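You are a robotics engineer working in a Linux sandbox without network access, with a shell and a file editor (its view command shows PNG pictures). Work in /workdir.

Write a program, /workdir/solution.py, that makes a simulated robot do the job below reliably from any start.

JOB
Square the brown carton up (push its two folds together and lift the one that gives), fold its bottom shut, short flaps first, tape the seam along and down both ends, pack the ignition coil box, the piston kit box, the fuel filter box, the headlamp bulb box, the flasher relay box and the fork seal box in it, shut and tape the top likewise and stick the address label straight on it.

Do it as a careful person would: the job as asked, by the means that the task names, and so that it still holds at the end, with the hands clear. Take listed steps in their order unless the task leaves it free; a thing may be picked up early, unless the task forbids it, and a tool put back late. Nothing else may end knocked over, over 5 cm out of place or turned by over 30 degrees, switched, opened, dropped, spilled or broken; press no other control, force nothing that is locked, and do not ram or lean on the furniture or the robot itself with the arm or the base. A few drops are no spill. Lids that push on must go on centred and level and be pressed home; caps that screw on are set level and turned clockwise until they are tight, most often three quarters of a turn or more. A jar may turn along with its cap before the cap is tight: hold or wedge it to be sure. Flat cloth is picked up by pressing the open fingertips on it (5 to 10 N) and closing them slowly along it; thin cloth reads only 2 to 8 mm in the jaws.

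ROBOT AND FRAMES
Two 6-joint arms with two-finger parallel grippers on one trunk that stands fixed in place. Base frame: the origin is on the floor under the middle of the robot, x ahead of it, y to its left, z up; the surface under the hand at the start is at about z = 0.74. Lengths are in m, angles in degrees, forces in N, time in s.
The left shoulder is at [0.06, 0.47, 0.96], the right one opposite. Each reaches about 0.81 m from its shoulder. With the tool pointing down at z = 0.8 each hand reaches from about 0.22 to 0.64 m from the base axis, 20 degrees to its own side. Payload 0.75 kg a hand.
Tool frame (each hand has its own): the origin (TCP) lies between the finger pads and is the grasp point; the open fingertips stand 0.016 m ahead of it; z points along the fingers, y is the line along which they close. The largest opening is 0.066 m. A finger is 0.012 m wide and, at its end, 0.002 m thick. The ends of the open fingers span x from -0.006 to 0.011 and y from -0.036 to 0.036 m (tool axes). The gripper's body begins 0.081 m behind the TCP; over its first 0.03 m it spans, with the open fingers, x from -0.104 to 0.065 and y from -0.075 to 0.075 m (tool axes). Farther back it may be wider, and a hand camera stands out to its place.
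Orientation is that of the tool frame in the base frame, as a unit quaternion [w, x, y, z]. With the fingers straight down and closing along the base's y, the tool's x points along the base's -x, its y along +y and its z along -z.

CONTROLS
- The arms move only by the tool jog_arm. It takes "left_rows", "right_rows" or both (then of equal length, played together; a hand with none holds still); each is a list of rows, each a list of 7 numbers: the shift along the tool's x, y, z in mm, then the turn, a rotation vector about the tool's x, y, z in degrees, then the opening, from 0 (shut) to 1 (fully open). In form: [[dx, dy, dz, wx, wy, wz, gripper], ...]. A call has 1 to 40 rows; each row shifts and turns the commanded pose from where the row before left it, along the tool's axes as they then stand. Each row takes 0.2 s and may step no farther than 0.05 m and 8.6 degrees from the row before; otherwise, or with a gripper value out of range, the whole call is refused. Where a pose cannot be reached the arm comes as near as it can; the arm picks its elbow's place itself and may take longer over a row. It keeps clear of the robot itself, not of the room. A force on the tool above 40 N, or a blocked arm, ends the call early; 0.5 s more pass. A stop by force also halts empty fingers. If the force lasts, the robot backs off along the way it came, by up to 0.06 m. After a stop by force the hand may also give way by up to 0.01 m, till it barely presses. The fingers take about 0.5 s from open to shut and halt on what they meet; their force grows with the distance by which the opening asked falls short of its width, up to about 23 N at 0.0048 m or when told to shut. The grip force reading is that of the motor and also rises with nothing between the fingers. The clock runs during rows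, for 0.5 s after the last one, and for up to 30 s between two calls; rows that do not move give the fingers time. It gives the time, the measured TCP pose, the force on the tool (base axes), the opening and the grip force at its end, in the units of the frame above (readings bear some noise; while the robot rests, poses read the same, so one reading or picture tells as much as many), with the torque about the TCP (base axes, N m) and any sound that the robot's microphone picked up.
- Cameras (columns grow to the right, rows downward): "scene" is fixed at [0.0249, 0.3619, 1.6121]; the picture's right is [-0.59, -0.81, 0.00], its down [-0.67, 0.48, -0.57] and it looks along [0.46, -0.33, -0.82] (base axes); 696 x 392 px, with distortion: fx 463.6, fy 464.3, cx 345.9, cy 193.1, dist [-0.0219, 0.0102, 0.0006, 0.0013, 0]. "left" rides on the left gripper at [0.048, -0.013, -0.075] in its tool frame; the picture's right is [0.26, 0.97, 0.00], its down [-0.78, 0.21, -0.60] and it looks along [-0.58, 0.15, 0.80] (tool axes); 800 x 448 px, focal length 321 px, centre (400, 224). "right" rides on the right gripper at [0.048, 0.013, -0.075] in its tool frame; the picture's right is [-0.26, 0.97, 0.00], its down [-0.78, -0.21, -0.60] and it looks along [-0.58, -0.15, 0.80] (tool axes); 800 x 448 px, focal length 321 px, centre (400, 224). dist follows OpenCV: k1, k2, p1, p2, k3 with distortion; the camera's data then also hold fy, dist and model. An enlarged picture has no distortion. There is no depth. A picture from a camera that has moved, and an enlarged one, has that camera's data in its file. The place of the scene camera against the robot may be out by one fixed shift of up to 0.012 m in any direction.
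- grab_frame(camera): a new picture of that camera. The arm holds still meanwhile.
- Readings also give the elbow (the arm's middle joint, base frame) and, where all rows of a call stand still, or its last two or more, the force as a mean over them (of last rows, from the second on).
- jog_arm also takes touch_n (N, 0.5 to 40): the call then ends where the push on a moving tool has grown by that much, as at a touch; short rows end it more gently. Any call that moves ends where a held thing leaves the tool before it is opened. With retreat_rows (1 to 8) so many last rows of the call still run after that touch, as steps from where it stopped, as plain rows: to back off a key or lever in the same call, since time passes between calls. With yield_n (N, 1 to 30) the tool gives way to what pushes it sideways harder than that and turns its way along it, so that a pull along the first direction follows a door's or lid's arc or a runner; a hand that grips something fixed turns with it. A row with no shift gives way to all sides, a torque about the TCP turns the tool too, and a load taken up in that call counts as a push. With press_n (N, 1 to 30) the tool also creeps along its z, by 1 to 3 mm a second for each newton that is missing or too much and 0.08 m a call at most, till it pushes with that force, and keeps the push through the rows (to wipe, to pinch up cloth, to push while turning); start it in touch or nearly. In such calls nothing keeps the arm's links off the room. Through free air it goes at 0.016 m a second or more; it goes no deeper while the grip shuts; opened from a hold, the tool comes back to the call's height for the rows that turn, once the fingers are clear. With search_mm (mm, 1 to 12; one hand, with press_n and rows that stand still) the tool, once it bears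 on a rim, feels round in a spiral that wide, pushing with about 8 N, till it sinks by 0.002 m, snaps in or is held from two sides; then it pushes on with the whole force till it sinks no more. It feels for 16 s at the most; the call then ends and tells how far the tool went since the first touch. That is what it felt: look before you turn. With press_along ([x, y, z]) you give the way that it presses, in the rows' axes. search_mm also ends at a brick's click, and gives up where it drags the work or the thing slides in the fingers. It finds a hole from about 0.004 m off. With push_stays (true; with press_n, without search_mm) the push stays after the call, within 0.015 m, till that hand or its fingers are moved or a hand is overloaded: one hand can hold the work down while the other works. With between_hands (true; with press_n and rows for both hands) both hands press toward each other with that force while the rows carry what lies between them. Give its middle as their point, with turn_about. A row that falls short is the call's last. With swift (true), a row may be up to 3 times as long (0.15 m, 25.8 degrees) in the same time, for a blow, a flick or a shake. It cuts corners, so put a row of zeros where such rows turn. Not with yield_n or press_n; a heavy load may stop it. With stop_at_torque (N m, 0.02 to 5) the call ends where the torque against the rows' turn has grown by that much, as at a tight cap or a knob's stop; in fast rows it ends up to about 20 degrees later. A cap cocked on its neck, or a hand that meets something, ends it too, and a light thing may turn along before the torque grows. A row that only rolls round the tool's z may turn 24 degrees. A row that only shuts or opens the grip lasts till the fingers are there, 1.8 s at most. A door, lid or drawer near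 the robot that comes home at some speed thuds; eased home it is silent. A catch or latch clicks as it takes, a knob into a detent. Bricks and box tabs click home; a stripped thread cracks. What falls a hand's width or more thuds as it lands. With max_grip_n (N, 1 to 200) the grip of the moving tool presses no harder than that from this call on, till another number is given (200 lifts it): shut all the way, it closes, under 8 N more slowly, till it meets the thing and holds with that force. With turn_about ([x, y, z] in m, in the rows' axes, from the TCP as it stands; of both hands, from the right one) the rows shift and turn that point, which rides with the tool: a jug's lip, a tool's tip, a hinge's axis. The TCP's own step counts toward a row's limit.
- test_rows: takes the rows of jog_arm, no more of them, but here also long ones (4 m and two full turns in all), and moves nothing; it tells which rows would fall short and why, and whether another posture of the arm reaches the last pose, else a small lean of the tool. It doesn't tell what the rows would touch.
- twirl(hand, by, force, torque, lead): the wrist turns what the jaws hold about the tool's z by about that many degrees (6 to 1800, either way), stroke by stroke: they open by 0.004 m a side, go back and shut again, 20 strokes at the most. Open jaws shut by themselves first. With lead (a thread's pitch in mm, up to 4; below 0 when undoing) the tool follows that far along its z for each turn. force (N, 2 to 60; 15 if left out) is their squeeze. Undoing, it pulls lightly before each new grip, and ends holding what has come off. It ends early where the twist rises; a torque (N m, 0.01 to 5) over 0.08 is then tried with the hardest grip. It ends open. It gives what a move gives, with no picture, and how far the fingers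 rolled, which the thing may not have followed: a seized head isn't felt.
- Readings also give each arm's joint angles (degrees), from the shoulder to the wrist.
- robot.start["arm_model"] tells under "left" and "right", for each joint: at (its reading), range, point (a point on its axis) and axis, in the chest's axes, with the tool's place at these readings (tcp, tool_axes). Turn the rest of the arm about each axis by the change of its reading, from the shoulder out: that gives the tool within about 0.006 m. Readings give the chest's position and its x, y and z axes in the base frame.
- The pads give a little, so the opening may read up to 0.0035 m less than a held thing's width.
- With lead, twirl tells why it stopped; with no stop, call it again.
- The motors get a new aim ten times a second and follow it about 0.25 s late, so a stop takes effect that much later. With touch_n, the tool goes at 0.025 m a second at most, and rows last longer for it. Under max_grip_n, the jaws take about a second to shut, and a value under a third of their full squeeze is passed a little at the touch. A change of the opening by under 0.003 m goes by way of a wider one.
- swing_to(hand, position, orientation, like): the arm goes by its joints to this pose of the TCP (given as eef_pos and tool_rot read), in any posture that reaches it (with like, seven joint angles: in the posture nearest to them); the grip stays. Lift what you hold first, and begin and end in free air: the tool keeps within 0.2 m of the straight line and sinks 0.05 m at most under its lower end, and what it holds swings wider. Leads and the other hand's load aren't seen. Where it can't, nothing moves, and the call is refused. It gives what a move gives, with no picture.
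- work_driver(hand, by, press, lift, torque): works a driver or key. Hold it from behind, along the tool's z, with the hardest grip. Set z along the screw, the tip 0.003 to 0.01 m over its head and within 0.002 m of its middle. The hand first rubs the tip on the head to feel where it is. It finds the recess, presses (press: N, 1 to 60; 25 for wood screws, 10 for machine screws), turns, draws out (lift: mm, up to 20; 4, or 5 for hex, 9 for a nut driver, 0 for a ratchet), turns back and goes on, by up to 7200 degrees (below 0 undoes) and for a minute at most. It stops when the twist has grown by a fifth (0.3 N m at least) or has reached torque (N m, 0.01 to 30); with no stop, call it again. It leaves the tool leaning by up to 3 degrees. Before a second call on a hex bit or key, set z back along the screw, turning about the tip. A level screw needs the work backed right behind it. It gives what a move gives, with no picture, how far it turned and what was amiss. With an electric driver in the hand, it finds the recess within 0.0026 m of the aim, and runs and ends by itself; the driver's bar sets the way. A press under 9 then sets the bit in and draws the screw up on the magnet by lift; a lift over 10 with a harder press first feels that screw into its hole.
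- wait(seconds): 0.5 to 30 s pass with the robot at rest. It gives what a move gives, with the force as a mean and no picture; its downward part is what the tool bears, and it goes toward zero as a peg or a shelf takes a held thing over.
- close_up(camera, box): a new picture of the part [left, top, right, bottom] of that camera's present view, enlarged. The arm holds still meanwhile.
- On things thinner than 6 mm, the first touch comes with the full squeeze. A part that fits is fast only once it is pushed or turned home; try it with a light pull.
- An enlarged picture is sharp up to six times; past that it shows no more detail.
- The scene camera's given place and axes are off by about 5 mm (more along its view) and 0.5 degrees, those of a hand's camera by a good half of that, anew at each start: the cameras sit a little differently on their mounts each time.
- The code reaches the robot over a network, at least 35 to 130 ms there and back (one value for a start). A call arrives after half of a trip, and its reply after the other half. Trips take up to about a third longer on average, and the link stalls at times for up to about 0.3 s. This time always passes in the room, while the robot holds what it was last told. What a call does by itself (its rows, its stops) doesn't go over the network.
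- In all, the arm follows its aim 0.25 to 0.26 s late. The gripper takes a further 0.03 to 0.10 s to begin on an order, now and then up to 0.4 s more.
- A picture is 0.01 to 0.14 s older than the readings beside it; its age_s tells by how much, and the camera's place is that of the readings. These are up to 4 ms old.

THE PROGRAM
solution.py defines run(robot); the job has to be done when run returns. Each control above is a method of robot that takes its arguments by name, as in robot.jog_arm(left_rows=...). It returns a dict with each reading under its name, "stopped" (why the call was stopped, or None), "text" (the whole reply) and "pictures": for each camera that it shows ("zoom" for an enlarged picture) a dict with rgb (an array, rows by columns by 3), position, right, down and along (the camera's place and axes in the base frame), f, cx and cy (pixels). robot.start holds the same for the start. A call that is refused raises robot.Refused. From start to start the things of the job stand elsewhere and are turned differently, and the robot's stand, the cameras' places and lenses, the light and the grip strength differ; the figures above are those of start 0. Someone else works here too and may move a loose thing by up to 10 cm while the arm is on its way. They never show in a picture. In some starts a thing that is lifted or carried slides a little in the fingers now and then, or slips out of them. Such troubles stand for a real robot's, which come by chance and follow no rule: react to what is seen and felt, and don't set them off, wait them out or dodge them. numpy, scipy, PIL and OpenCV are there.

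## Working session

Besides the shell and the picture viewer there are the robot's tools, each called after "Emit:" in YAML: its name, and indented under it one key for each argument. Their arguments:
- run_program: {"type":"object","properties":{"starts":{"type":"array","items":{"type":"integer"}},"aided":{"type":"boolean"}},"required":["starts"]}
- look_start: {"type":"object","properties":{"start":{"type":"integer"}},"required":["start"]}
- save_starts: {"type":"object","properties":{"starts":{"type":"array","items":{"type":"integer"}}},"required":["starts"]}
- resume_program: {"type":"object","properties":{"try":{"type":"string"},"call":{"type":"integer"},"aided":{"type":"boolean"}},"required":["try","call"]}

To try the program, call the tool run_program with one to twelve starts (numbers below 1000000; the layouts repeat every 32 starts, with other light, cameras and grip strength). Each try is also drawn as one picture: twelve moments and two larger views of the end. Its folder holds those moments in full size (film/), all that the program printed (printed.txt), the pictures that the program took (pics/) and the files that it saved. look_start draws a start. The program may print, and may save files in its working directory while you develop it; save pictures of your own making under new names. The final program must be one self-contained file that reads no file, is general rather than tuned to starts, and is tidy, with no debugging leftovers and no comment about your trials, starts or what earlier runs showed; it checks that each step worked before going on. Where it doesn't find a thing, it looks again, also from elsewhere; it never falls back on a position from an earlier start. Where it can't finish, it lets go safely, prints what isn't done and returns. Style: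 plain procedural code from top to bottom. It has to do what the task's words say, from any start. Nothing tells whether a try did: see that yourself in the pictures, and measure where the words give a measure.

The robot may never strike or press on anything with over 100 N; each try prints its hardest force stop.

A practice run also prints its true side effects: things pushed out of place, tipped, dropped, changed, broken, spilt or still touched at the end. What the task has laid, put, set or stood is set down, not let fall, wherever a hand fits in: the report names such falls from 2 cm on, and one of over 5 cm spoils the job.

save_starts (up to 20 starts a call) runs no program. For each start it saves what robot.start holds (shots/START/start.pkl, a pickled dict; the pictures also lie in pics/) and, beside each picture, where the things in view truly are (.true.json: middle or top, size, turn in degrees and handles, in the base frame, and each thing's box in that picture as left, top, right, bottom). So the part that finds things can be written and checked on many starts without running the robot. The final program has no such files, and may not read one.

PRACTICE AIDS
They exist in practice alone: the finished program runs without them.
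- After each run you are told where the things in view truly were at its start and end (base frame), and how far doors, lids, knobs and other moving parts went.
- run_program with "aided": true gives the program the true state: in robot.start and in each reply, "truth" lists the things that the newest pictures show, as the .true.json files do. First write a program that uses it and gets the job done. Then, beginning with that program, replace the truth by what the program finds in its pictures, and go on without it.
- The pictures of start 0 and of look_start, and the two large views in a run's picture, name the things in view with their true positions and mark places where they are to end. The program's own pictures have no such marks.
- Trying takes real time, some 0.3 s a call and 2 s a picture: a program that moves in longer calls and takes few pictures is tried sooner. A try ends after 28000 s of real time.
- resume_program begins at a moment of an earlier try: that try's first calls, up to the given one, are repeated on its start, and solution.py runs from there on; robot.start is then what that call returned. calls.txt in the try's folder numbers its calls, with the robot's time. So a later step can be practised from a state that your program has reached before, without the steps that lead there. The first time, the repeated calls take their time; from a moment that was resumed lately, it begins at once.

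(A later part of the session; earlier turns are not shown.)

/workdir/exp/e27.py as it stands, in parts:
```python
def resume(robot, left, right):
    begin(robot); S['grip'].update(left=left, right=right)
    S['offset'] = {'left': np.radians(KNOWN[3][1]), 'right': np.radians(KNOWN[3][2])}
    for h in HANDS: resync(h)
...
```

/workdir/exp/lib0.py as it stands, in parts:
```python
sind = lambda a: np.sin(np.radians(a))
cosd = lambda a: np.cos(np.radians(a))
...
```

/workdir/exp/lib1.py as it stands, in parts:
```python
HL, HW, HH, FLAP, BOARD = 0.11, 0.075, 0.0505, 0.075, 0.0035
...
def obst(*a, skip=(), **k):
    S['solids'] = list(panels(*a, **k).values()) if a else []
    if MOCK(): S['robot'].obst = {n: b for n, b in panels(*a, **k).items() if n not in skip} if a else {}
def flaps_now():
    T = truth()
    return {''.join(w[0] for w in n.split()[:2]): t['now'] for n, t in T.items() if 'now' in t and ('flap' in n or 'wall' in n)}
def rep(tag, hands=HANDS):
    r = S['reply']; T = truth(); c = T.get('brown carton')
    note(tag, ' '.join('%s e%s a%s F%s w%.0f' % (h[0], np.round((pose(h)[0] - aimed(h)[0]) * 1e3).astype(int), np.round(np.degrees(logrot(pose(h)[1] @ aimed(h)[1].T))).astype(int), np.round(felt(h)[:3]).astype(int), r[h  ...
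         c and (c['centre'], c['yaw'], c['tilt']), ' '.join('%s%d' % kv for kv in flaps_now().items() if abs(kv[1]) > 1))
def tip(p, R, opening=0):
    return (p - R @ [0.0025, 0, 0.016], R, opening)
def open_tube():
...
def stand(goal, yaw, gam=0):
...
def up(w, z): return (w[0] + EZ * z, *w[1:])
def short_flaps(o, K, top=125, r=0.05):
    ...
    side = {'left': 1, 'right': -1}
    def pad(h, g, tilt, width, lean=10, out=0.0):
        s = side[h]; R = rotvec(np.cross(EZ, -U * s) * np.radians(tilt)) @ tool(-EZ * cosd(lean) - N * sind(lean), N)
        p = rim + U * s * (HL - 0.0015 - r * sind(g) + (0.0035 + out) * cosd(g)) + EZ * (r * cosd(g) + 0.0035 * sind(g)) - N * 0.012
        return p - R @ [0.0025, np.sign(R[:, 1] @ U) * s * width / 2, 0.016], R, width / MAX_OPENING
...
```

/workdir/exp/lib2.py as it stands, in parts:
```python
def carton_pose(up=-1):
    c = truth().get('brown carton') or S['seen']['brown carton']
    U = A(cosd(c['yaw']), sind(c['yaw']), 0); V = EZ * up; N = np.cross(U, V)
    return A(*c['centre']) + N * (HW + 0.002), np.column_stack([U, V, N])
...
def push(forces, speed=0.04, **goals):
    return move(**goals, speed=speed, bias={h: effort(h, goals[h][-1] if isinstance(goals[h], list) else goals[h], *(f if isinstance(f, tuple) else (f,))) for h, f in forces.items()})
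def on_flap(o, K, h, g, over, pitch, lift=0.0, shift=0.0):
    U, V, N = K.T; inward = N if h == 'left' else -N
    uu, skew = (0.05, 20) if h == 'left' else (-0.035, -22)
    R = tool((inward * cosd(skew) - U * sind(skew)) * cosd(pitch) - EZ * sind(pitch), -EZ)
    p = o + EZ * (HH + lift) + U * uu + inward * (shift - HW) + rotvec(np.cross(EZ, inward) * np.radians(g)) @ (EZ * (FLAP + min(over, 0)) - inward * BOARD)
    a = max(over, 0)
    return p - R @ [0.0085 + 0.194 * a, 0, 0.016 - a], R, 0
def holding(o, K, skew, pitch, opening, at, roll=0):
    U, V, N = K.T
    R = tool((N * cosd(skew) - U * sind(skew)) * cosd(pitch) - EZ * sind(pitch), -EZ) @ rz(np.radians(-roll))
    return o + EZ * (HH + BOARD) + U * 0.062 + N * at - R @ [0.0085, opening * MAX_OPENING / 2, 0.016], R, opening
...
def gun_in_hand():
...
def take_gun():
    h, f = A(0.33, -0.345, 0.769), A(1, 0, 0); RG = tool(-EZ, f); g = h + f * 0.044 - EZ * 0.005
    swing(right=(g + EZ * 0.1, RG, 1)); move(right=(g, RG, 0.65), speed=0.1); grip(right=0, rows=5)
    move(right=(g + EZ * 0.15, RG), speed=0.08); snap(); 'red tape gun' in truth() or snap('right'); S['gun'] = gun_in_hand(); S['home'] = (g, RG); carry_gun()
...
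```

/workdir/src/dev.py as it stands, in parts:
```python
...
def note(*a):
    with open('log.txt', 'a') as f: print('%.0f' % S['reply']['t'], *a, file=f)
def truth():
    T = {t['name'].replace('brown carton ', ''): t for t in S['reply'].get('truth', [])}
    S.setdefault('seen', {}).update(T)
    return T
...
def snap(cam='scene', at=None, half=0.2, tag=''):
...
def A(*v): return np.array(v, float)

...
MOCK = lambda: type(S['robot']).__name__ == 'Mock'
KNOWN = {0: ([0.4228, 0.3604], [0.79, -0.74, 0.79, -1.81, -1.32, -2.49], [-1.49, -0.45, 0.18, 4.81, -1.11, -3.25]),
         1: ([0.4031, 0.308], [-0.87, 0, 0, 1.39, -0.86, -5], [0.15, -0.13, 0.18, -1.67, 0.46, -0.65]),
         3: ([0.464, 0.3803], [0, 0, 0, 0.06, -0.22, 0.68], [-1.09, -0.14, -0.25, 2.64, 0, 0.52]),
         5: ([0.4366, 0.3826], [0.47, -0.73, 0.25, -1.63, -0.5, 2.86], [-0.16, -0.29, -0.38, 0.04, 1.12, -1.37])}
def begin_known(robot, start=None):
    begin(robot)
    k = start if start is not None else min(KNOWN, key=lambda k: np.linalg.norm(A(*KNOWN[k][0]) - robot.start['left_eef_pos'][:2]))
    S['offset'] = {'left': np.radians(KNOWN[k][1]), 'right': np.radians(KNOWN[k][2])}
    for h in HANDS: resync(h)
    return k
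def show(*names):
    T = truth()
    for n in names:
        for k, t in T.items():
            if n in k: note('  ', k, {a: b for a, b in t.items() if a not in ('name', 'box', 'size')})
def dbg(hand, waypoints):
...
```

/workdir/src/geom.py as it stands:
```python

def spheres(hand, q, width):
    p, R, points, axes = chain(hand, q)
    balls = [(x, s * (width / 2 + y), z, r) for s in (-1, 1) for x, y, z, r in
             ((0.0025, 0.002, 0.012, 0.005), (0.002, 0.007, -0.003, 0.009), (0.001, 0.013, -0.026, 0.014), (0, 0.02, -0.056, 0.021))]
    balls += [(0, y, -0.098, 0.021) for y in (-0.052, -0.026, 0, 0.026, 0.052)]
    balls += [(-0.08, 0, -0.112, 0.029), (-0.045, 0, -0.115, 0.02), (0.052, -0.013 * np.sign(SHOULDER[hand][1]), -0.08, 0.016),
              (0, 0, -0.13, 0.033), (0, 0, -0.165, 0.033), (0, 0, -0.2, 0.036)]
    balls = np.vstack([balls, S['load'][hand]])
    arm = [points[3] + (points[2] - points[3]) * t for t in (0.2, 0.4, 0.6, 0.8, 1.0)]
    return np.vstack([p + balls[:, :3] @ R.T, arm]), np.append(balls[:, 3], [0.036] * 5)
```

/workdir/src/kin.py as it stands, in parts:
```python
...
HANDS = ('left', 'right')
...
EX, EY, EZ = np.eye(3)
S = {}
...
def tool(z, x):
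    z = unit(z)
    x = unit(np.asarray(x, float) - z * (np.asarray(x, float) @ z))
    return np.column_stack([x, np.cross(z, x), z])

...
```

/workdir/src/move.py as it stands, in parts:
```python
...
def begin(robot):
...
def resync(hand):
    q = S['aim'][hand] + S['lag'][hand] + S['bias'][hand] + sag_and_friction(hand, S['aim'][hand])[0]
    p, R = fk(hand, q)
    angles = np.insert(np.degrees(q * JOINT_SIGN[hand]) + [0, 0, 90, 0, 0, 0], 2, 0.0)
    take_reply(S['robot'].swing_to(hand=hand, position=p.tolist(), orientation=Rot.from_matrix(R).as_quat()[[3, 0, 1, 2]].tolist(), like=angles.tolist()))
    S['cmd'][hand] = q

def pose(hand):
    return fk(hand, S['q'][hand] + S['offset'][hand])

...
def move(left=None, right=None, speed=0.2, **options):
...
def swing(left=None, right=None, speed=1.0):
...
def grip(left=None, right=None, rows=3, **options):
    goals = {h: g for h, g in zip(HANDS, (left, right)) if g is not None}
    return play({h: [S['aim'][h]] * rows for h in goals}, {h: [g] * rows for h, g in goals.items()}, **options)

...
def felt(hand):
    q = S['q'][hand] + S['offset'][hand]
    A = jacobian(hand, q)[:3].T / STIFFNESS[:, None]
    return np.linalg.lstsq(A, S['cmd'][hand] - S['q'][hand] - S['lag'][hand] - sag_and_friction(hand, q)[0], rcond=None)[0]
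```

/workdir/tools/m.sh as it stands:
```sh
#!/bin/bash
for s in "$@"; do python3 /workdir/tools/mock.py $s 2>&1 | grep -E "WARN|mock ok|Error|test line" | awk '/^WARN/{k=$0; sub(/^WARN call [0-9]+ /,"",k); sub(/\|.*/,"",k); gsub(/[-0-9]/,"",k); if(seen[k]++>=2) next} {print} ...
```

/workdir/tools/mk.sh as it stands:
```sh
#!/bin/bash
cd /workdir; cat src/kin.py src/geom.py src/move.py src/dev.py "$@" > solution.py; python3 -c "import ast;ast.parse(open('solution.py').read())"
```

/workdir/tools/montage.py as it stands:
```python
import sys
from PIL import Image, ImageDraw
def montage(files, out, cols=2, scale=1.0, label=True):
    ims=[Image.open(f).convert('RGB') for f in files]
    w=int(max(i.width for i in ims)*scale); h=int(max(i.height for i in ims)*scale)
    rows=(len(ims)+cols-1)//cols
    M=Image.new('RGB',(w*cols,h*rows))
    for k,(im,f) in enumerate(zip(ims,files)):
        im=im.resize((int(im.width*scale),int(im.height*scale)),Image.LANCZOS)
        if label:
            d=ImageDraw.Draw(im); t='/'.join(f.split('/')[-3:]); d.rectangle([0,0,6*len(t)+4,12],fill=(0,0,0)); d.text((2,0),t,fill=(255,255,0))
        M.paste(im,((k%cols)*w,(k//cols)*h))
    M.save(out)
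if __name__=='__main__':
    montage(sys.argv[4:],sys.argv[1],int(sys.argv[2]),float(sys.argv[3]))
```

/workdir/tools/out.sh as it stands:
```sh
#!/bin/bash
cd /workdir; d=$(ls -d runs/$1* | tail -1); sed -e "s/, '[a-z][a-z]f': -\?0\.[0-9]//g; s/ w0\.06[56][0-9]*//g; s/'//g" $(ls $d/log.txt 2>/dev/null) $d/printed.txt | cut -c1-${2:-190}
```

```bash
cd /workdir; tools/out.sh 048 230; ls runs/048_start3 runs/048_start3/film; cat tools/mock.py | head -120
```

```text
209 held l e[6 8 0] a[1 0 0] F[  3  -9 -27] w40 r e[-1  0  0] a[0 0 0] F[-1  0 -6] w22 ([0.439, 0.014, 0.869], 130.0, 90) rb90 fb90 rw92 bb90 bw87 ft-4
218 u-114 z-50 a-90 t-25 true e [-3  0 -4] rigid e [-2  0 -3] ff [0. 0. 0.] felt [0 3 0] read [2 1 0] hh[-14   0 -31] incl 44 pry -1 ([0.439, 0.014, 0.869], 130.0) 
219 u-114 z-50 a-90 t-25 true e [-6  0  4] rigid e [-6  1  6] ff [ 0.4 -0.   1.1] felt [1 2 0] read [ 4  6 -3] hh[-14  -1 -31] incl 44 pry -1 ([0.439, 0.014, 0.869], 130.0) 
220 u-114 z-50 a-90 t-25 true e [-3 -1 -2] rigid e [-2 -2 -2] ff [ 1.2 -0.1 -0. ] felt [ 4  4 -1] read [ 4  6 -3] hh[-15  -1 -31] incl 44 pry -1 ([0.439, 0.014, 0.869], 130.0) 
221 u-114 z-50 a-90 t-25 true e [-5 -1  1] rigid e [-1  0 -3] ff [1.6 0.1 0. ] felt [ 3  3 -5] read [ 4  6 -7] hh[-13   1 -31] incl 43 pry 1 ([0.439, 0.014, 0.869], 130.0) 
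222 u-114 z-40 a-90 t-25 true e [-4 -1  0] rigid e [ 1 -2 -6] ff [2.4 0.3 0. ] felt [ 1  4 -4] read [ 6  1 -6] hh[-14   1 -31] incl 44 pry 2 ([0.439, 0.014, 0.869], 130.0) 
223 u-114 z-30 a-90 t-25 true e [-2 -4  0] rigid e [ 5 -3 -8] ff [3.1 0.4 0. ] felt [ 0  1 -4] read [ 7  0 -5] hh[-14   2 -31] incl 44 pry 3 ([0.439, 0.014, 0.869], 130.0) 
224 u-114 z-20 a-90 t-25 true e [-3 -4  0] rigid e [ 4 -3 -9] ff [3.4 0.9 0. ] felt [ 1  4 -4] read [ 8  1 -5] hh[-14   2 -31] incl 43 pry 3 ([0.439, 0.014, 0.869], 130.0) 
225 u-114 z-10 a-90 t-25 true e [-2 -2 -1] rigid e [ 4 -3 -9] ff [3.9 1.6 0. ] felt [ 2  6 -5] read [ 7  2 -5] hh[-14   2 -31] incl 44 pry 2 ([0.439, 0.014, 0.869], 130.0) 
226 u-114 z0 a-90 t-25 true e [-2 -1 -2] rigid e [  5  -1 -10] ff [4.2 1.9 0. ] felt [ 1  3 -4] read [ 8  2 -5] hh[-14   1 -31] incl 44 pry 2 ([0.439, 0.014, 0.869], 130.0) 
227 u-114 z0 a-60 t-20 true e [ 39  -2 -42] rigid e [ 42  -1 -42] ff [4.6 2.  0. ] felt [-1  5  0] read [4 5 2] hh[-14  -1 -31] incl 43 pry 0 ([0.438, 0.014, 0.869], 130.0) 
228 u-114 z0 a-30 t-20 true e [10  4 -9] rigid e [10  6 -7] ff [-1.2  2.3  0. ] felt [-3  0 -3] read [2 4 0] hh[-13  -1 -31] incl 43 pry -1 ([0.439, 0.018, 0.866], 132.0) 
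229 u-114 z0 a0 t-20 true e [-23   4 -12] rigid e [-25   7 -11] ff [-2.7  1.7  0. ] felt [-1 -1 -4] read [2 4 2] hh[-13  -1 -31] incl 43 pry -1 ([0.439, 0.018, 0.866], 132.0) 
231 u-100 z0 a0 t-15 true e [-26   8 -19] rigid e [-26   8 -16] ff [0.8 1.  0. ] felt [3 4 1] read [5 5 1] hh[-13   0 -30] incl 44 pry -0 ([0.439, 0.018, 0.866], 132.0) 
232 u-88 z0 a0 t-15 true e [-39   3 -27] rigid e [-16   5 -16] ff [ 4.6 -0.2  0. ] felt [6 8 5] read [7 7 2] hh[-12   5 -30] incl 43 pry 7 ([0.439, 0.018, 0.866], 132.0) 
233 u-76 z0 a0 t-15 true e [-48  11 -28] rigid e [  3   5 -13] ff [10.4 -0.6  0. ] felt [9 7 6] read [10  7  2] hh[-13   6 -28] incl 47 pry 14 ([0.433, 0.013, 0.866], 130.0) 
234 stopped stopped in row 2 (right hand): the arm was blocked; the commanded pose is now the measured one
236 u-64 z0 a0 t-15 true e [-55  43 -30] rigid e [-29   6 -18] ff [17.7 -2.3  0. ] felt [2 0 1] read [ 2 -2  6] hh[ -9   1 -25] incl 53 pry 6 ([0.43, 0.009, 0.866], 126.0) 
237 stopped stopped in row 4 (right hand): the arm was blocked; the commanded pose is now the measured one
239 u-52 z0 a0 t-15 true e [71 36 -3] rigid e [54 -3 12] ff [26.  -8.8  0. ] felt [ 0  4 -1] read [0 3 2] hh[  8  -2 -21] incl 51 pry -4 ([0.427, 0.004, 0.866], 122.0) 
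240 u-40 z0 a0 t-15 true e [110  22  11] rigid e [ 97 -14  30] ff [ 15.3 -14.2   0. ] felt [1 5 1] read [1 4 4] hh[  8  -2 -22] incl 50 pry -2 ([0.427, 0.004, 0.866], 122.0) 
241 u-28 z0 a0 t-15 true e [-12  -4  -4] rigid e [-26 -40  18] ff [ -1.2 -17.5   0. ] felt [ 0 -1 -5] read [ 0  3 -1] hh[  8  -2 -22] incl 51 pry -3 ([0.427, 0.004, 0.866], 122.0) 
242 u-16 z0 a0 t-15 true e [-1 -3 -3] rigid e [-18 -39  17] ff [  0.5 -17.    0. ] felt [ 0  2 -3] read [ 0  6 -2] hh[  8  -3 -21] incl 51 pry -4 ([0.427, 0.004, 0.866], 122.0) 
243 u-4 z0 a0 t-15 true e [-3 -1 -4] rigid e [-18 -38  17] ff [  0.7 -16.5   0. ] felt [ 0  2 -3] read [0 1 1] hh[  8  -2 -22] incl 51 pry -3 ([0.427, 0.004, 0.866], 122.0) 
243    red tape gun {centre: [0.444, -0.11, 1.051], yaw: 135.0, tilt: 89, foot_top_z: [0.885, 1.216], handles: [[0.453, -0.117, 1.145]]}
runs/048_start3:
calls.txt
film
film.png
log.txt
pics
printed.txt
s01_.jpg
s02_.jpg
s03_.jpg
s04_.jpg
s05_.jpg
s06_.jpg
s07_.jpg
s08_.jpg
s09_.jpg
s10_.jpg
s11_.jpg
s12_.jpg
s13_.jpg
s14_.jpg
s15_.jpg
s16_.jpg
s17_.jpg
s18_.jpg
s19_.jpg
s20_.jpg
s21_.jpg
s22_.jpg
s23_.jpg
s24_.jpg
s25_.jpg
solution.py

runs/048_start3/film:
00_145s.png
01_154s.png
02_163s.png
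03_175s.png
04_186s.png
05_200s.png
06_207s.png
07_209s.png
08_217s.png
09_229s.png
10_241s.png
11_243s.png
"""Kinematics-only stand-in for the robot: catches crashes and unreachable poses in experiment scripts."""
import sys, os, runpy, json, pickle, io, contextlib
sys.path.insert(0,'/workdir/src')
from kin import *
exec(open('/workdir/src/geom.py').read())
S['load']={h:np.zeros((0,4)) for h in HANDS}
class Mock:
    class Refused(Exception): pass
    def __init__(s, start=0):
        s.start=pickle.load(open(f'/workdir/shots/{start}/start.pkl','rb'))
        s.truth=json.load(open(f'/workdir/shots/{start}/pics/000_scene.true.json'))['things']+[dict(name='red tape gun',centre=[0.425,-0.278,0.769],yaw=3.0,tilt=0,handles=[[0.333,-0.301,0.769]])]
        s.start['truth']=s.truth; s.t=0; s.n=0; s.g={h:1 for h in HANDS}
        s.T={h:(np.array(s.start[h+'_eef_pos']),quat_mat(s.start[h+'_tool_rot'])) for h in HANDS}; s.q={h:read_joints(h,s.start) for h in HANDS}
    def rep(s):
        r=dict(stopped=None,text='',t=s.t,truth=s.truth,pictures={})
        for h in HANDS:
            q=ik(h,*s.T[h],s.q[h]); s.q[h]=s.q[h] if q is None else q
            r[h+'_eef_pos']=list(s.T[h][0]); r[h+'_tool_rot']=Rot.from_matrix(s.T[h][1]).as_quat()[[3,0,1,2]].tolist()
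            r[h+'_joint angles']=np.insert(np.degrees(s.q[h]*JOINT_SIGN[h])+[0,0,90,0,0,0],2,0).tolist()
            r[h+'_force']=[0,0,0]; r[h+'_wrist_torque']=[0,0,0]; r[h+'_grip_width']=max(0.02,s.g[h]*0.066); r[h+'_grasp_force']=0
        return r
    def jog_arm(s,left_rows=None,right_rows=None,**k):
        s.n+=1; worst={}
        for i in range(len(left_rows or right_rows)):
          for h,rows in zip(HANDS,(left_rows,right_rows)):
            if rows:
                r=rows[i]
                assert np.linalg.norm(r[:3])<=50 and np.linalg.norm(r[3:6])<=8.6 and 0<=r[6]<=1 and len(rows)<=40
                p,R=s.T[h]; s.T[h]=(p+R@np.array(r[:3])/1000,R@rotvec(np.radians(r[3:6]))); s.g[h]=r[6]
                q=ik(h,*s.T[h],s.q[h]); 
                if q is None: worst[h+' reach']=-1; continue
                worst[h+' jump']=min(worst.get(h+' jump',99),35-np.degrees(np.abs(q-s.q[h]).max())); s.q[h]=q
          B={h:spheres(h,s.q[h],s.g[h]*0.066) for h in HANDS}
          v={'hands':1e3*(np.linalg.norm(B['left'][0][:,None]-B['right'][0][None],axis=2)-B['left'][1][:,None]-B['right'][1][None]).min()-8,
             'elbow':1e3*(chain('right',s.q['right'])[2][2][1]+0.53)}
          for h in HANDS:
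              c,r=B[h]; body=np.ones(len(r),bool); body[[0,1,4,5]]=False
              v[h+' table']=1e3*(c[body,2]-r[body]-0.742).min(); v[h+' body']=1e3*(np.hypot(np.maximum(c[:,0]-0.2,0),np.maximum(c[:,2]-0.81,0))-r-0.008).min(); v[h+' limit']=margin(s.q[h])-1; v[h+' q5']=abs(np.degrees(s.q[h][4]))-8
          for name,(c0,R0,half) in getattr(s,'obst',{}).items():
              for h in HANDS:
                  c,r=B[h]; body=np.ones(len(r),bool); body[[0,1,4,5]]=False
                  v[h+' '+name]=1e3*(np.linalg.norm(np.maximum(np.abs((c[body]-c0)@R0)-half,0),axis=1)-r[body]).min()
          for k_,x in v.items(): worst[k_]=min(worst.get(k_,1e9),x)
        bad={k_:round(float(x)) for k_,x in worst.items() if x<0}
        if bad:
            import traceback
            fr=[f for f in traceback.extract_stack() if 'solution' in f.filename and f.name not in ('send','play','move','swing','grip','settle')]
            print('WARN call',s.n,bad,'|',fr[-1].name,fr[-1].line[:70],file=sys.stderr)
        s.t+=0.6+0.2*len(left_rows or right_rows); return s.rep()
    def swing_to(s,hand,position,orientation,like=None):
        s.T[hand]=(np.array(position),quat_mat(orientation))
        if like: s.q[hand]=read_joints(hand,{hand+'_joint angles':like})
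        return s.rep()
    def wait(s,seconds): s.t+=seconds; return s.rep()
    def grab_frame(s,camera): return dict(pictures={camera:pickle.load(open('/workdir/shots/0/start.pkl','rb'))['pictures'][camera]},truth=s.truth)
    def close_up(s,camera,box): return dict(pictures={'zoom':s.grab_frame(camera)['pictures'][camera]},truth=s.truth)
if __name__=='__main__':
    os.makedirs('/tmp/mock',exist_ok=True); os.chdir('/tmp/mock')
    m=Mock(int(sys.argv[1]) if len(sys.argv)>1 else 0); buf=io.StringIO()
    try:
        with contextlib.redirect_stdout(buf): runpy.run_path('/workdir/solution.py')['run'](m)
        print('mock ok, t=%.0f'%m.t)
    except Exception:
        import traceback; print(buf.getvalue()[-500:]); print(traceback.format_exc()[-900:])
```

View /workdir/start0/pics/000_scene.png

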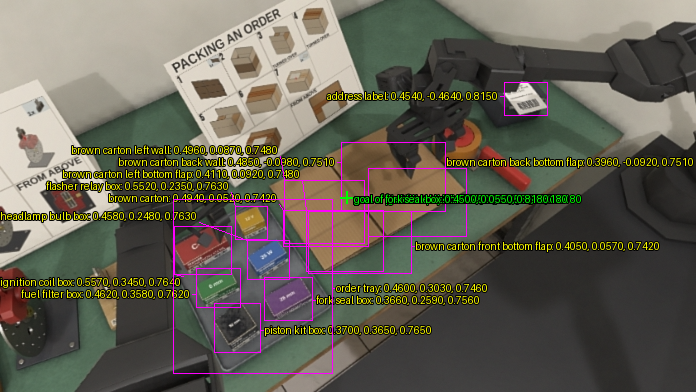

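```bash
cd /workdir; python3 tools/montage.py view/a.png 2 1.0 runs/048_start3/s07_.jpg runs/048_start3/s12_.jpg runs/048_start3/s14_.jpg runs/048_start3/s25_.jpg; python3 -c "
import cv2; print(cv2.imread('/workdir/view/a.png').shape)"; ls view
```

```text
(780, 1392, 3)
a.png
b.png
g0.png
g1.png
g2.png
mask.png
```

View /workdir/view/a.png

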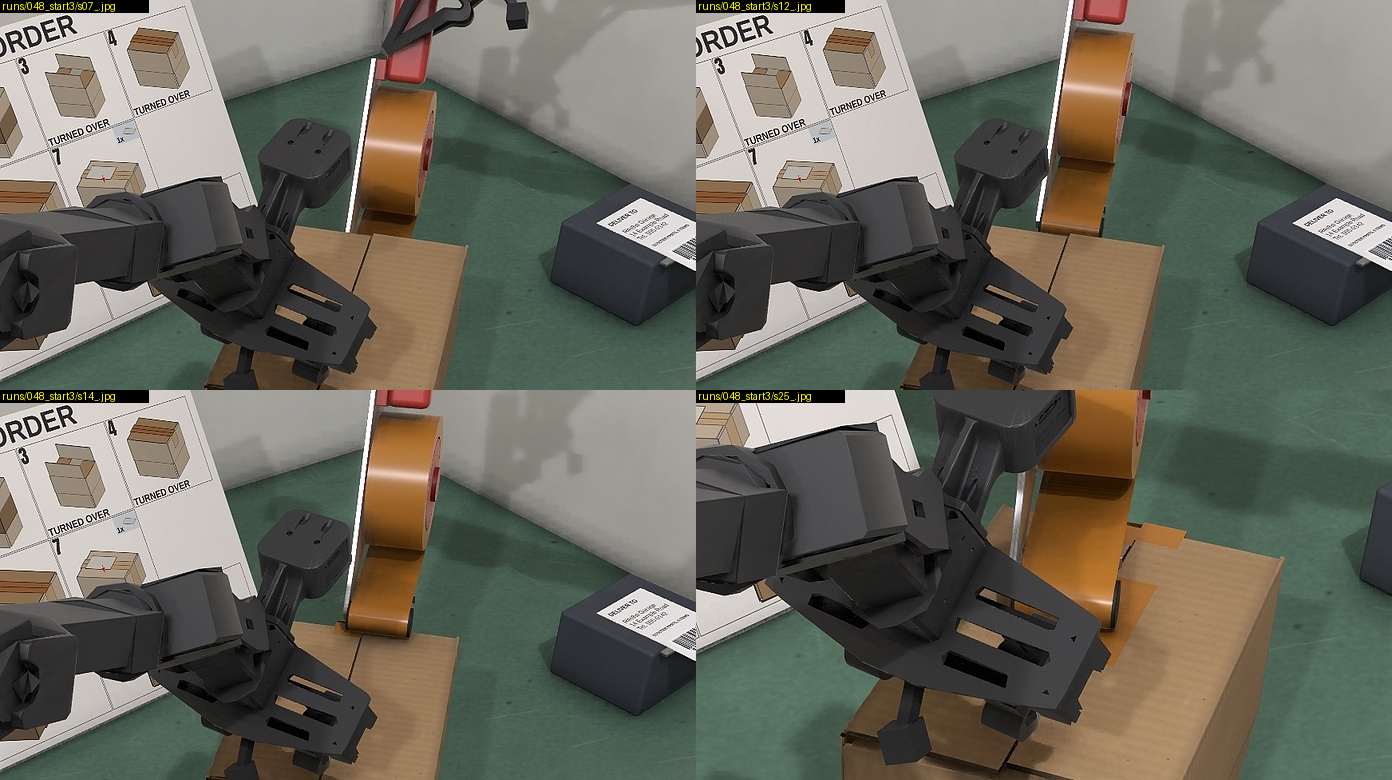

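View /workdir/runs/048_start3/film.png

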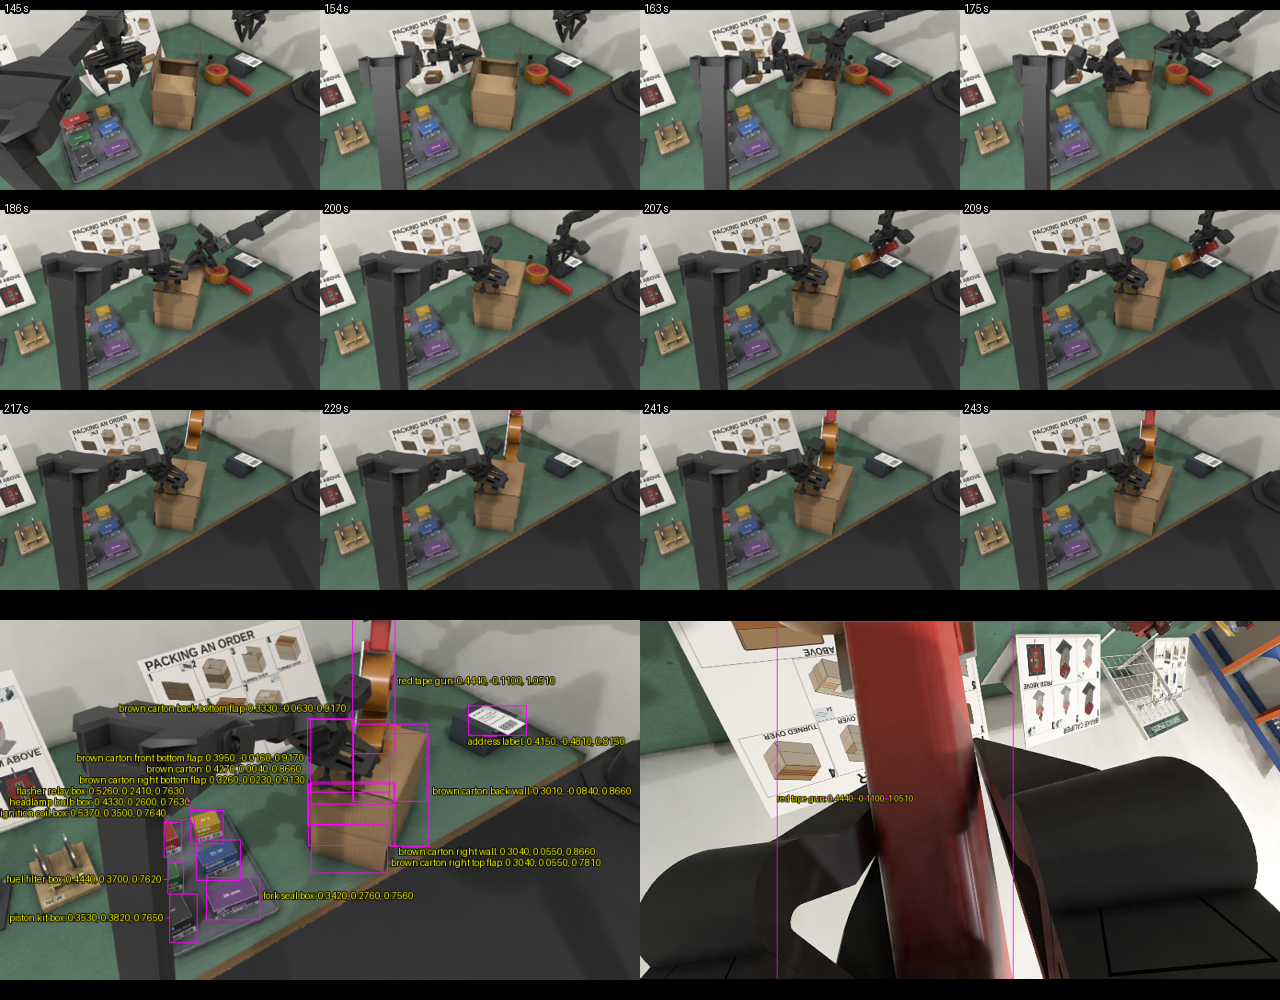

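```bash
cd /workdir; ls pics view runs/048_start3/pics | head -40; cat runs/048_start3/printed.txt | head -30; tail -5 runs/048_start3/calls.txt; grep -l "ORDER" -r . 2>/dev/null | head
```

```text
pics:

runs/048_start3/pics:
166_scene.json
166_scene.png
169_scene.json
169_scene.png
171_scene.json
171_scene.png
173_scene.json
173_scene.png
175_zoom.json
175_zoom.png
177_zoom.json
177_zoom.png
179_zoom.json
179_zoom.png
181_zoom.json
181_zoom.png
183_zoom.json
183_zoom.png
185_zoom.json
185_zoom.png
187_zoom.json
187_zoom.png
189_zoom.json
189_zoom.png
191_zoom.json
191_zoom.png
193_zoom.json
193_zoom.png
195_zoom.json
195_zoom.png
198_zoom.json
198_zoom.png
200_zoom.json
200_zoom.png
202_zoom.json
202_zoom.png
204_zoom.json
187 242.3 s jog_arm
188 242.3 s close_up
189 243.3 s jog_arm
190 243.3 s close_up
191 243.4 s close_up
```

```bash
cd /workdir
cat > exp/lib3.py <<'EOF'
def long_flaps(o, K, end=-1):
    U, V, N = K.T; rim = o + EZ * HH
    RW = tool(-N * cosd(72) - EZ * sind(72), -EZ); W = lambda z: tip(rim + N * 0.028 + EZ * z, RW, 1)
    F = lambda *a, **k: on_flap(o, K, *a, **k)
    obst(o, K, {(end, 'r'): 70, (end, 'l'): 70})
    swing(right=W(0.05), left=[F('left', 0, 0.03, 0, 0.02), F('left', 90, -0.012, 30)])
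    obst(o, K, {}, skip=['flap%s%+d' % (s, end) for s in 'rlf'])
    move(right=W(0.03), left=F('left', 0, 0.02, 0, 0.002), speed=0.1); push({'right': -EZ * 6}, right=W(-0.008)); snap(); rep('shorts down')
    def press(h, steps):
        inward = N if h == 'left' else -N
        for g, over, pitch, force in steps:
            push({h: -EZ * force + inward * 2 * (g < 70)}, 0.06, **{h: F(h, g, over, pitch)}); snap(); rep('%s %d' % (h, g))
    first = [(g, 0.018, pitch, force) for g, pitch, force in ((0, 0, 7), (15, 0, 11), (30, 0, 12), (45, 3, 10), (62, 14, 8))]
    press('left', first)
    move(left=[F('left', 45, 0.018, 3, 0.002), F('left', 25, 0.018, 0, 0.012), F('left', 10, 0.0, 20, 0.012, -0.012), F('left', 15, -0.017, 35)], speed=0.1); snap(); rep('let up')
    press('left', [(35, -0.017, 35, 3), (55, -0.017, 35, 5), (75, -0.017, 35, 7), (90, -0.017, 35, 13)])
    grip(right=0.4); move(right=(W(0.06)[0] + N * 0.01 - U * 0.01, RW), speed=0.1); obst(o, K, {(end, s): 90 for s in 'rlf'}, skip=['flapf%+d' % end]); rep('out')
    swing(right=[F('right', 0, 0.03, 0, 0.02), F('right', 84, 0.018, 35)]); obst(); move(right=F('right', 0, 0.02, 0, 0.002), speed=0.06)
    press('right', first + [(74, 0.018, 26, 9), (84, 0.018, 36, 14)])
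    H = holding(o, K, 70, 50, 0.6, -0.02)
    move(left=[F('left', 90, -0.017, 35, 0.02), up(H, 0.02), up(H, 0.006)], speed=0.1); snap(); rep('over'); push({'left': -EZ * 20}, left=H); rep('across')
    move(right=[up(F('right', 84, 0.018, 36), 0.02), F('right', 90, -0.02, 36, 0.08)], speed=0.1); snap(at=o, half=0.25); rep('held')
def gun_at(K, p, t):
    U = K[:, 0]; f = -EZ * cosd(t) - U * sind(t); w = -U * cosd(t) + EZ * sind(t)
    R = np.column_stack([f, w, np.cross(f, w)]) @ S['gun'][1].T
    return p - R @ S['gun'][0], R
def tape(o, K, leg=0.05, wall=2.5, press=5, end=-1):
    U, V, N = K.T; top = o + EZ * (HH + BOARD); E, RR = HL + 0.002, 0.012; B = np.column_stack([U, N, EZ])
    def go(u, z, t, fu=0, fz=0, tag='', speed=0.03):
        p = top + U * u + EZ * z
        push({'right': (U * fu - EZ * fz, p)}, speed, right=gun_at(K, p, t))
        snap(at=top + U * u * 0.5 + EZ * 0.06, half=0.17, tag=tag); r, G = gun_in_hand(); q, R = pose('right'); c = truth().get('brown carton')
        note('u%.0f z%.0f t%d' % (u * 1e3, z * 1e3, t), 'true', ((q + R @ r - p) @ B * 1e3).round().astype(int), 'rigid', ((q + R @ S['gun'][0] - p) @ B * 1e3).round().astype(int), 'felt', (felt('right') @ B).round(1),
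             S['inhand'], c and (c['centre'], c['yaw']), ' '.join('%s%d' % kv for kv in flaps_now().items() if 'w' not in kv[0]), tag)
        return (q + R @ S['gun'][0] - top) @ U
    obst(o, K, {(end, s): 90 for s in 'rlfb'}, skip=['flap%s%+d' % (s, end) for s in 'fbr'])
    swing(right=[gun_at(K, top - U * (E + 0.05) + EZ * 0.03, -25), gun_at(K, top, 0), gun_at(K, top + U * E, 55)], speed=0.7); snap(); S['gun'] = gun_in_hand()
    x = E + RR
    go(-x - 0.02, -leg, -25, speed=0.1); go(-x, -leg, -25); go(-x, -leg, -25, wall); go(-x, -0.012, -25, wall); go(-x, 0, -25, 1.5)
    go(-x + 0.004, 0.009, -25, 1.2); go(-E + 0.003, RR, -22, 0.7); go(-E + 0.01, RR, -20, 0.5, 2.5); go(-E + 0.03, RR, -15, 0.5, press); go(-0.04, RR, -5, 0.5, press); go(-0.005, RR, 0, 0.5, press, 'middle')
    H0, H1 = holding(o, K, 70, 50, 0.6, -0.02), holding(o, K, 10, 32, 0, -0.05)
    move(left=[up(H0, 0.02), up(H1, 0.02), up(H1, 0.004)], speed=0.1); push({'left': -EZ * 15}, left=H1); snap(); rep('aside')
    go(0.05, RR, 20, 0.5, press); go(E - 0.02, RR, 40, 0.5, press); go(E, RR, 52, 0.5, 3)
    go(E + 0.009, 0.008, 55, 0, 1.5); go(x, 0, 57, -0.5, 1); go(x, -0.008, 58, -2, 0.5); go(x, -0.03, 58, -wall); go(x, -leg, 58, -wall, 0, 'near wall')
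    for t in (50, 42, 34): go(x, -leg, t, -wall, 0, 'tilt')
    go(x + 0.02, -leg, 34, 0, 0, 'away'); go(x + 0.06, -leg, 34, 0, 0, 'away'); go(x + 0.06, 0.06, 20, 0, 0, 'away', speed=0.1); snap(at=top + U * E, half=0.15)
EOF
cat > exp/e28.py <<'EOF'
def run(robot):
    begin_known(robot); open_tube(); o, K, th = stand([0.385, -0.04], -34)
    if MOCK(): robot.truth[0].update(centre=list(o - K[:, 2] * 0.077), yaw=146)
    o, K = carton_pose(); short_flaps(o, K); o, K = carton_pose(); long_flaps(o, K)
    obst(o, K, {(-1, s): 90 for s in 'rlfb'}, skip=['flapf-1', 'flapb-1', 'flapr-1'])
    take_gun(); snap(); tape(*carton_pose())
EOF
sed -n '/^def run/,$p' exp/e22.py; tools/mk.sh exp/lib0.py exp/lib1.py exp/lib2.py exp/lib3.py exp/e28.py; tools/m.sh 3 | grep -v table
```

```text
def run(robot):
    if robot.start['t'] > 1: begin_known(robot, 3)
    else: begin_known(robot); open_tube()
    S['rec'] = []
    o, K, th = stand([0.39, -0.01], -45)
    short_flaps(o, K)
    pickle.dump(S['rec'], open('rec.pkl', 'wb'))
WARN call 6 {'left q5': -6} | open_tube swing(left=H(u0, -0.135, 0.06)[:2], right=F(0.268, 0.1))
WARN call 8 {'left body': -2} | open_tube move(left=H(u0, -0.135, 0.025), right=F(0.268, 0.03)); move(left=H(u0,
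WARN call 9 {'left body': -2} | open_tube move(left=H(u0, -0.135, 0.025), right=F(0.268, 0.03)); move(left=H(u0,
WARN call 33 {'left q5': -6} | short_flaps for h in HANDS[::-1]: swing(**{h: [up(pinch(h, 0, 1), 0.045), pad(h, t
    raise ValueError('%s hand cannot reach %s %s %s' % (hand, np.round(p, 3), np.round(R.T, 2).tolist(), q if q is None else np.degrees(q).round()))
ValueError: left hand cannot reach [0.312 0.023 0.978] [[-0.58, -0.8, -0.17], [-0.81, 0.55, 0.22], [-0.08, 0.26, -0.96]] None
```

```bash
cd /workdir; python3 - <<'EOF'
s=open('exp/lib1.py').read()
s=s.replace("@ tool(-EZ * cosd(lean) - N * sind(lean), N)","@ tool(-EZ * cosd(lean) + N * s * sind(lean), -N * s)").replace("+ 0.0035 * sind(g)) - N * 0.012","+ 0.0035 * sind(g)) + N * s * 0.012")
open('exp/lib1.py','w').write(s)
EOF
cat > exp/e28.py <<'EOF'
def run(robot):
    begin_known(robot); open_tube(); o, K, th = stand([0.385, -0.02], -35)
    if MOCK(): robot.truth[0].update(centre=list(o - K[:, 2] * 0.077), yaw=145)
    short_flaps(o, K); o, K = carton_pose(); long_flaps(o, K)
    obst(o, K, {(-1, s): 90 for s in 'rlfb'}, skip=['flapf-1', 'flapb-1', 'flapr-1'])
    take_gun(); snap(); tape(*carton_pose())
EOF
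tools/mk.sh exp/lib0.py exp/lib1.py exp/lib2.py exp/lib3.py exp/e28.py; tools/m.sh 3 | grep -v table
```

```text
WARN call 6 {'left q5': -6} | open_tube swing(left=H(u0, -0.135, 0.06)[:2], right=F(0.268, 0.1))
WARN call 8 {'left body': -2} | open_tube move(left=H(u0, -0.135, 0.025), right=F(0.268, 0.03)); move(left=H(u0,
WARN call 9 {'left body': -2} | open_tube move(left=H(u0, -0.135, 0.025), right=F(0.268, 0.03)); move(left=H(u0,
    raise ValueError('%s hand cannot reach %s' % (hand, np.round(waypoints[0][0], 3)))
ValueError: right hand cannot reach [ 0.482 -0.074  1.024]
```

```bash
cd /workdir; sed -i 's/def pad(h, g, tilt, width, lean=10/def pad(h, g, tilt, width, lean=17/' exp/lib1.py; tools/mk.sh exp/lib0.py exp/lib1.py exp/lib2.py exp/lib3.py exp/e28.py; tools/m.sh 3 | grep -v table
```

```text
WARN call 6 {'left q5': -6} | open_tube swing(left=H(u0, -0.135, 0.06)[:2], right=F(0.268, 0.1))
WARN call 8 {'left body': -2} | open_tube move(left=H(u0, -0.135, 0.025), right=F(0.268, 0.03)); move(left=H(u0,
WARN call 9 {'left body': -2} | open_tube move(left=H(u0, -0.135, 0.025), right=F(0.268, 0.03)); move(left=H(u0,
WARN call 33 {'left q5': -8} | short_flaps for h in HANDS[::-1]: swing(**{h: [up(pinch(h, 0, 1), 0.045), pad(h, t
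WARN call 44 {'left flapf-1': -1} | force_through if not move(**{h: g[min(k, len(g) - 1)] for h, g in goals.items()}, sp
WARN call 45 {'left flapf-1': -7} | force_through if not move(**{h: g[min(k, len(g) - 1)] for h, g in goals.items()}, sp
WARN call 59 {'right flapb-1': -6} | force_through if not move(**{h: g[min(k, len(g) - 1)] for h, g in goals.items()}, sp
WARN call 60 {'right flapb-1': -7} | force_through if not move(**{h: g[min(k, len(g) - 1)] for h, g in goals.items()}, sp
WARN call 75 {'left wallf': -1, 'right flapb-1': -2} | push return move(**goals, speed=speed, bias={h: effort(h, goals[h][-1] if i
WARN call 84 {'right q5': -6} | long_flaps swing(right=[F('right', 0, 0.03, 0, 0.02), F('right', 84, 0.018, 35)])
    raise ValueError('%s hand cannot reach %s %s %s' % (hand, np.round(p, 3), np.round(R.T, 2).tolist(), q if q is None else np.degrees(q).round()))
ValueError: left hand cannot reach [0.327 0.024 0.957] [[-0.44, 0.63, -0.64], [0.82, 0.57, 0.0], [0.37, -0.53, -0.77]] [ -60.   12.   13.  188.  -25. -192.]
```

```bash
cd /workdir; python3 - <<'EOF'
s=open('exp/lib1.py').read()
s=s.replace("def pad(h, g, tilt, width, lean=17, out=0.0):\n        s = side[h];","def pad(h, g, tilt, width, out=0.0):\n        lean = 16 - 9 * np.clip((g - 30) / 60, 0, 1); s = side[h];")
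open('exp/lib1.py','w').write(s)
s=open('exp/lib3.py').read()
s=s.replace("F('left', 90, -0.012, 30)])","F('left', 90, -0.012, 30), holding(o, K, 70, 50, 0.6, -0.02)])")
open('exp/lib3.py','w').write(s)
EOF
tools/mk.sh exp/lib0.py exp/lib1.py exp/lib2.py exp/lib3.py exp/e28.py; tools/m.sh 3 | grep -v table
```

```text
WARN call 6 {'left q5': -6} | open_tube swing(left=H(u0, -0.135, 0.06)[:2], right=F(0.268, 0.1))
WARN call 8 {'left body': -2} | open_tube move(left=H(u0, -0.135, 0.025), right=F(0.268, 0.03)); move(left=H(u0,
WARN call 9 {'left body': -2} | open_tube move(left=H(u0, -0.135, 0.025), right=F(0.268, 0.03)); move(left=H(u0,
WARN call 33 {'left q5': -7} | short_flaps for h in HANDS[::-1]: swing(**{h: [up(pinch(h, 0, 1), 0.045), pad(h, t
WARN call 49 {'hands': -3} | fold move(**{h: up(pad(h, 100, 0, 0.04), 0.085)}, **hold, speed=0.08); snap
WARN call 71 {'right flapb-1': -2} | push return move(**goals, speed=speed, bias={h: effort(h, goals[h][-1] if i
WARN call 72 {'right flapb-1': -2} | push return move(**goals, speed=speed, bias={h: effort(h, goals[h][-1] if i
WARN call 75 {'left wallf': -1, 'right flapb-1': -2} | push return move(**goals, speed=speed, bias={h: effort(h, goals[h][-1] if i
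WARN call 84 {'right q5': -6} | long_flaps swing(right=[F('right', 0, 0.03, 0, 0.02), F('right', 84, 0.018, 35)])
WARN call 96 {'right q5': -7} | take_gun swing(right=(g + EZ * 0.1, RG, 1)); move(right=(g, RG, 0.65), speed=0.
mock ok, t=268
```

```bash
cd /workdir; python3 - <<'EOF'
s=open('exp/lib2.py').read()
s=s.replace("h, f = A(0.33, -0.345, 0.769), A(1, 0, 0); RG","x, y, a = {0: (0.333, -0.301, 3), 1: (0.364, -0.336, 7), 3: (0.33, -0.345, 0), 5: (0.319, -0.292, -6)}[S['k']]; h, f = A(x, y, 0.769), A(cosd(a), sind(a), 0); RG")
open('exp/lib2.py','w').write(s)
s=open('src/dev.py').read()
s=s.replace("    for h in HANDS: resync(h)\n    return k","    for h in HANDS: resync(h)\n    S['k'] = k\n    return k\ndef resume(robot, k, left=1.0, right=1.0):\n    begin(robot); S['grip'].update(left=left, right=right); S['k'] = k\n    S['offset'] = {'left': np.radians(KNOWN[k][1]), 'right': np.radians(KNOWN[k][2])}\n    for h in HANDS: resync(h)")
open('src/dev.py','w').write(s)
EOF
tools/mk.sh exp/lib0.py exp/lib1.py exp/lib2.py exp/lib3.py exp/e28.py; tools/m.sh 3 | tail -1
```

```text
mock ok, t=268
```

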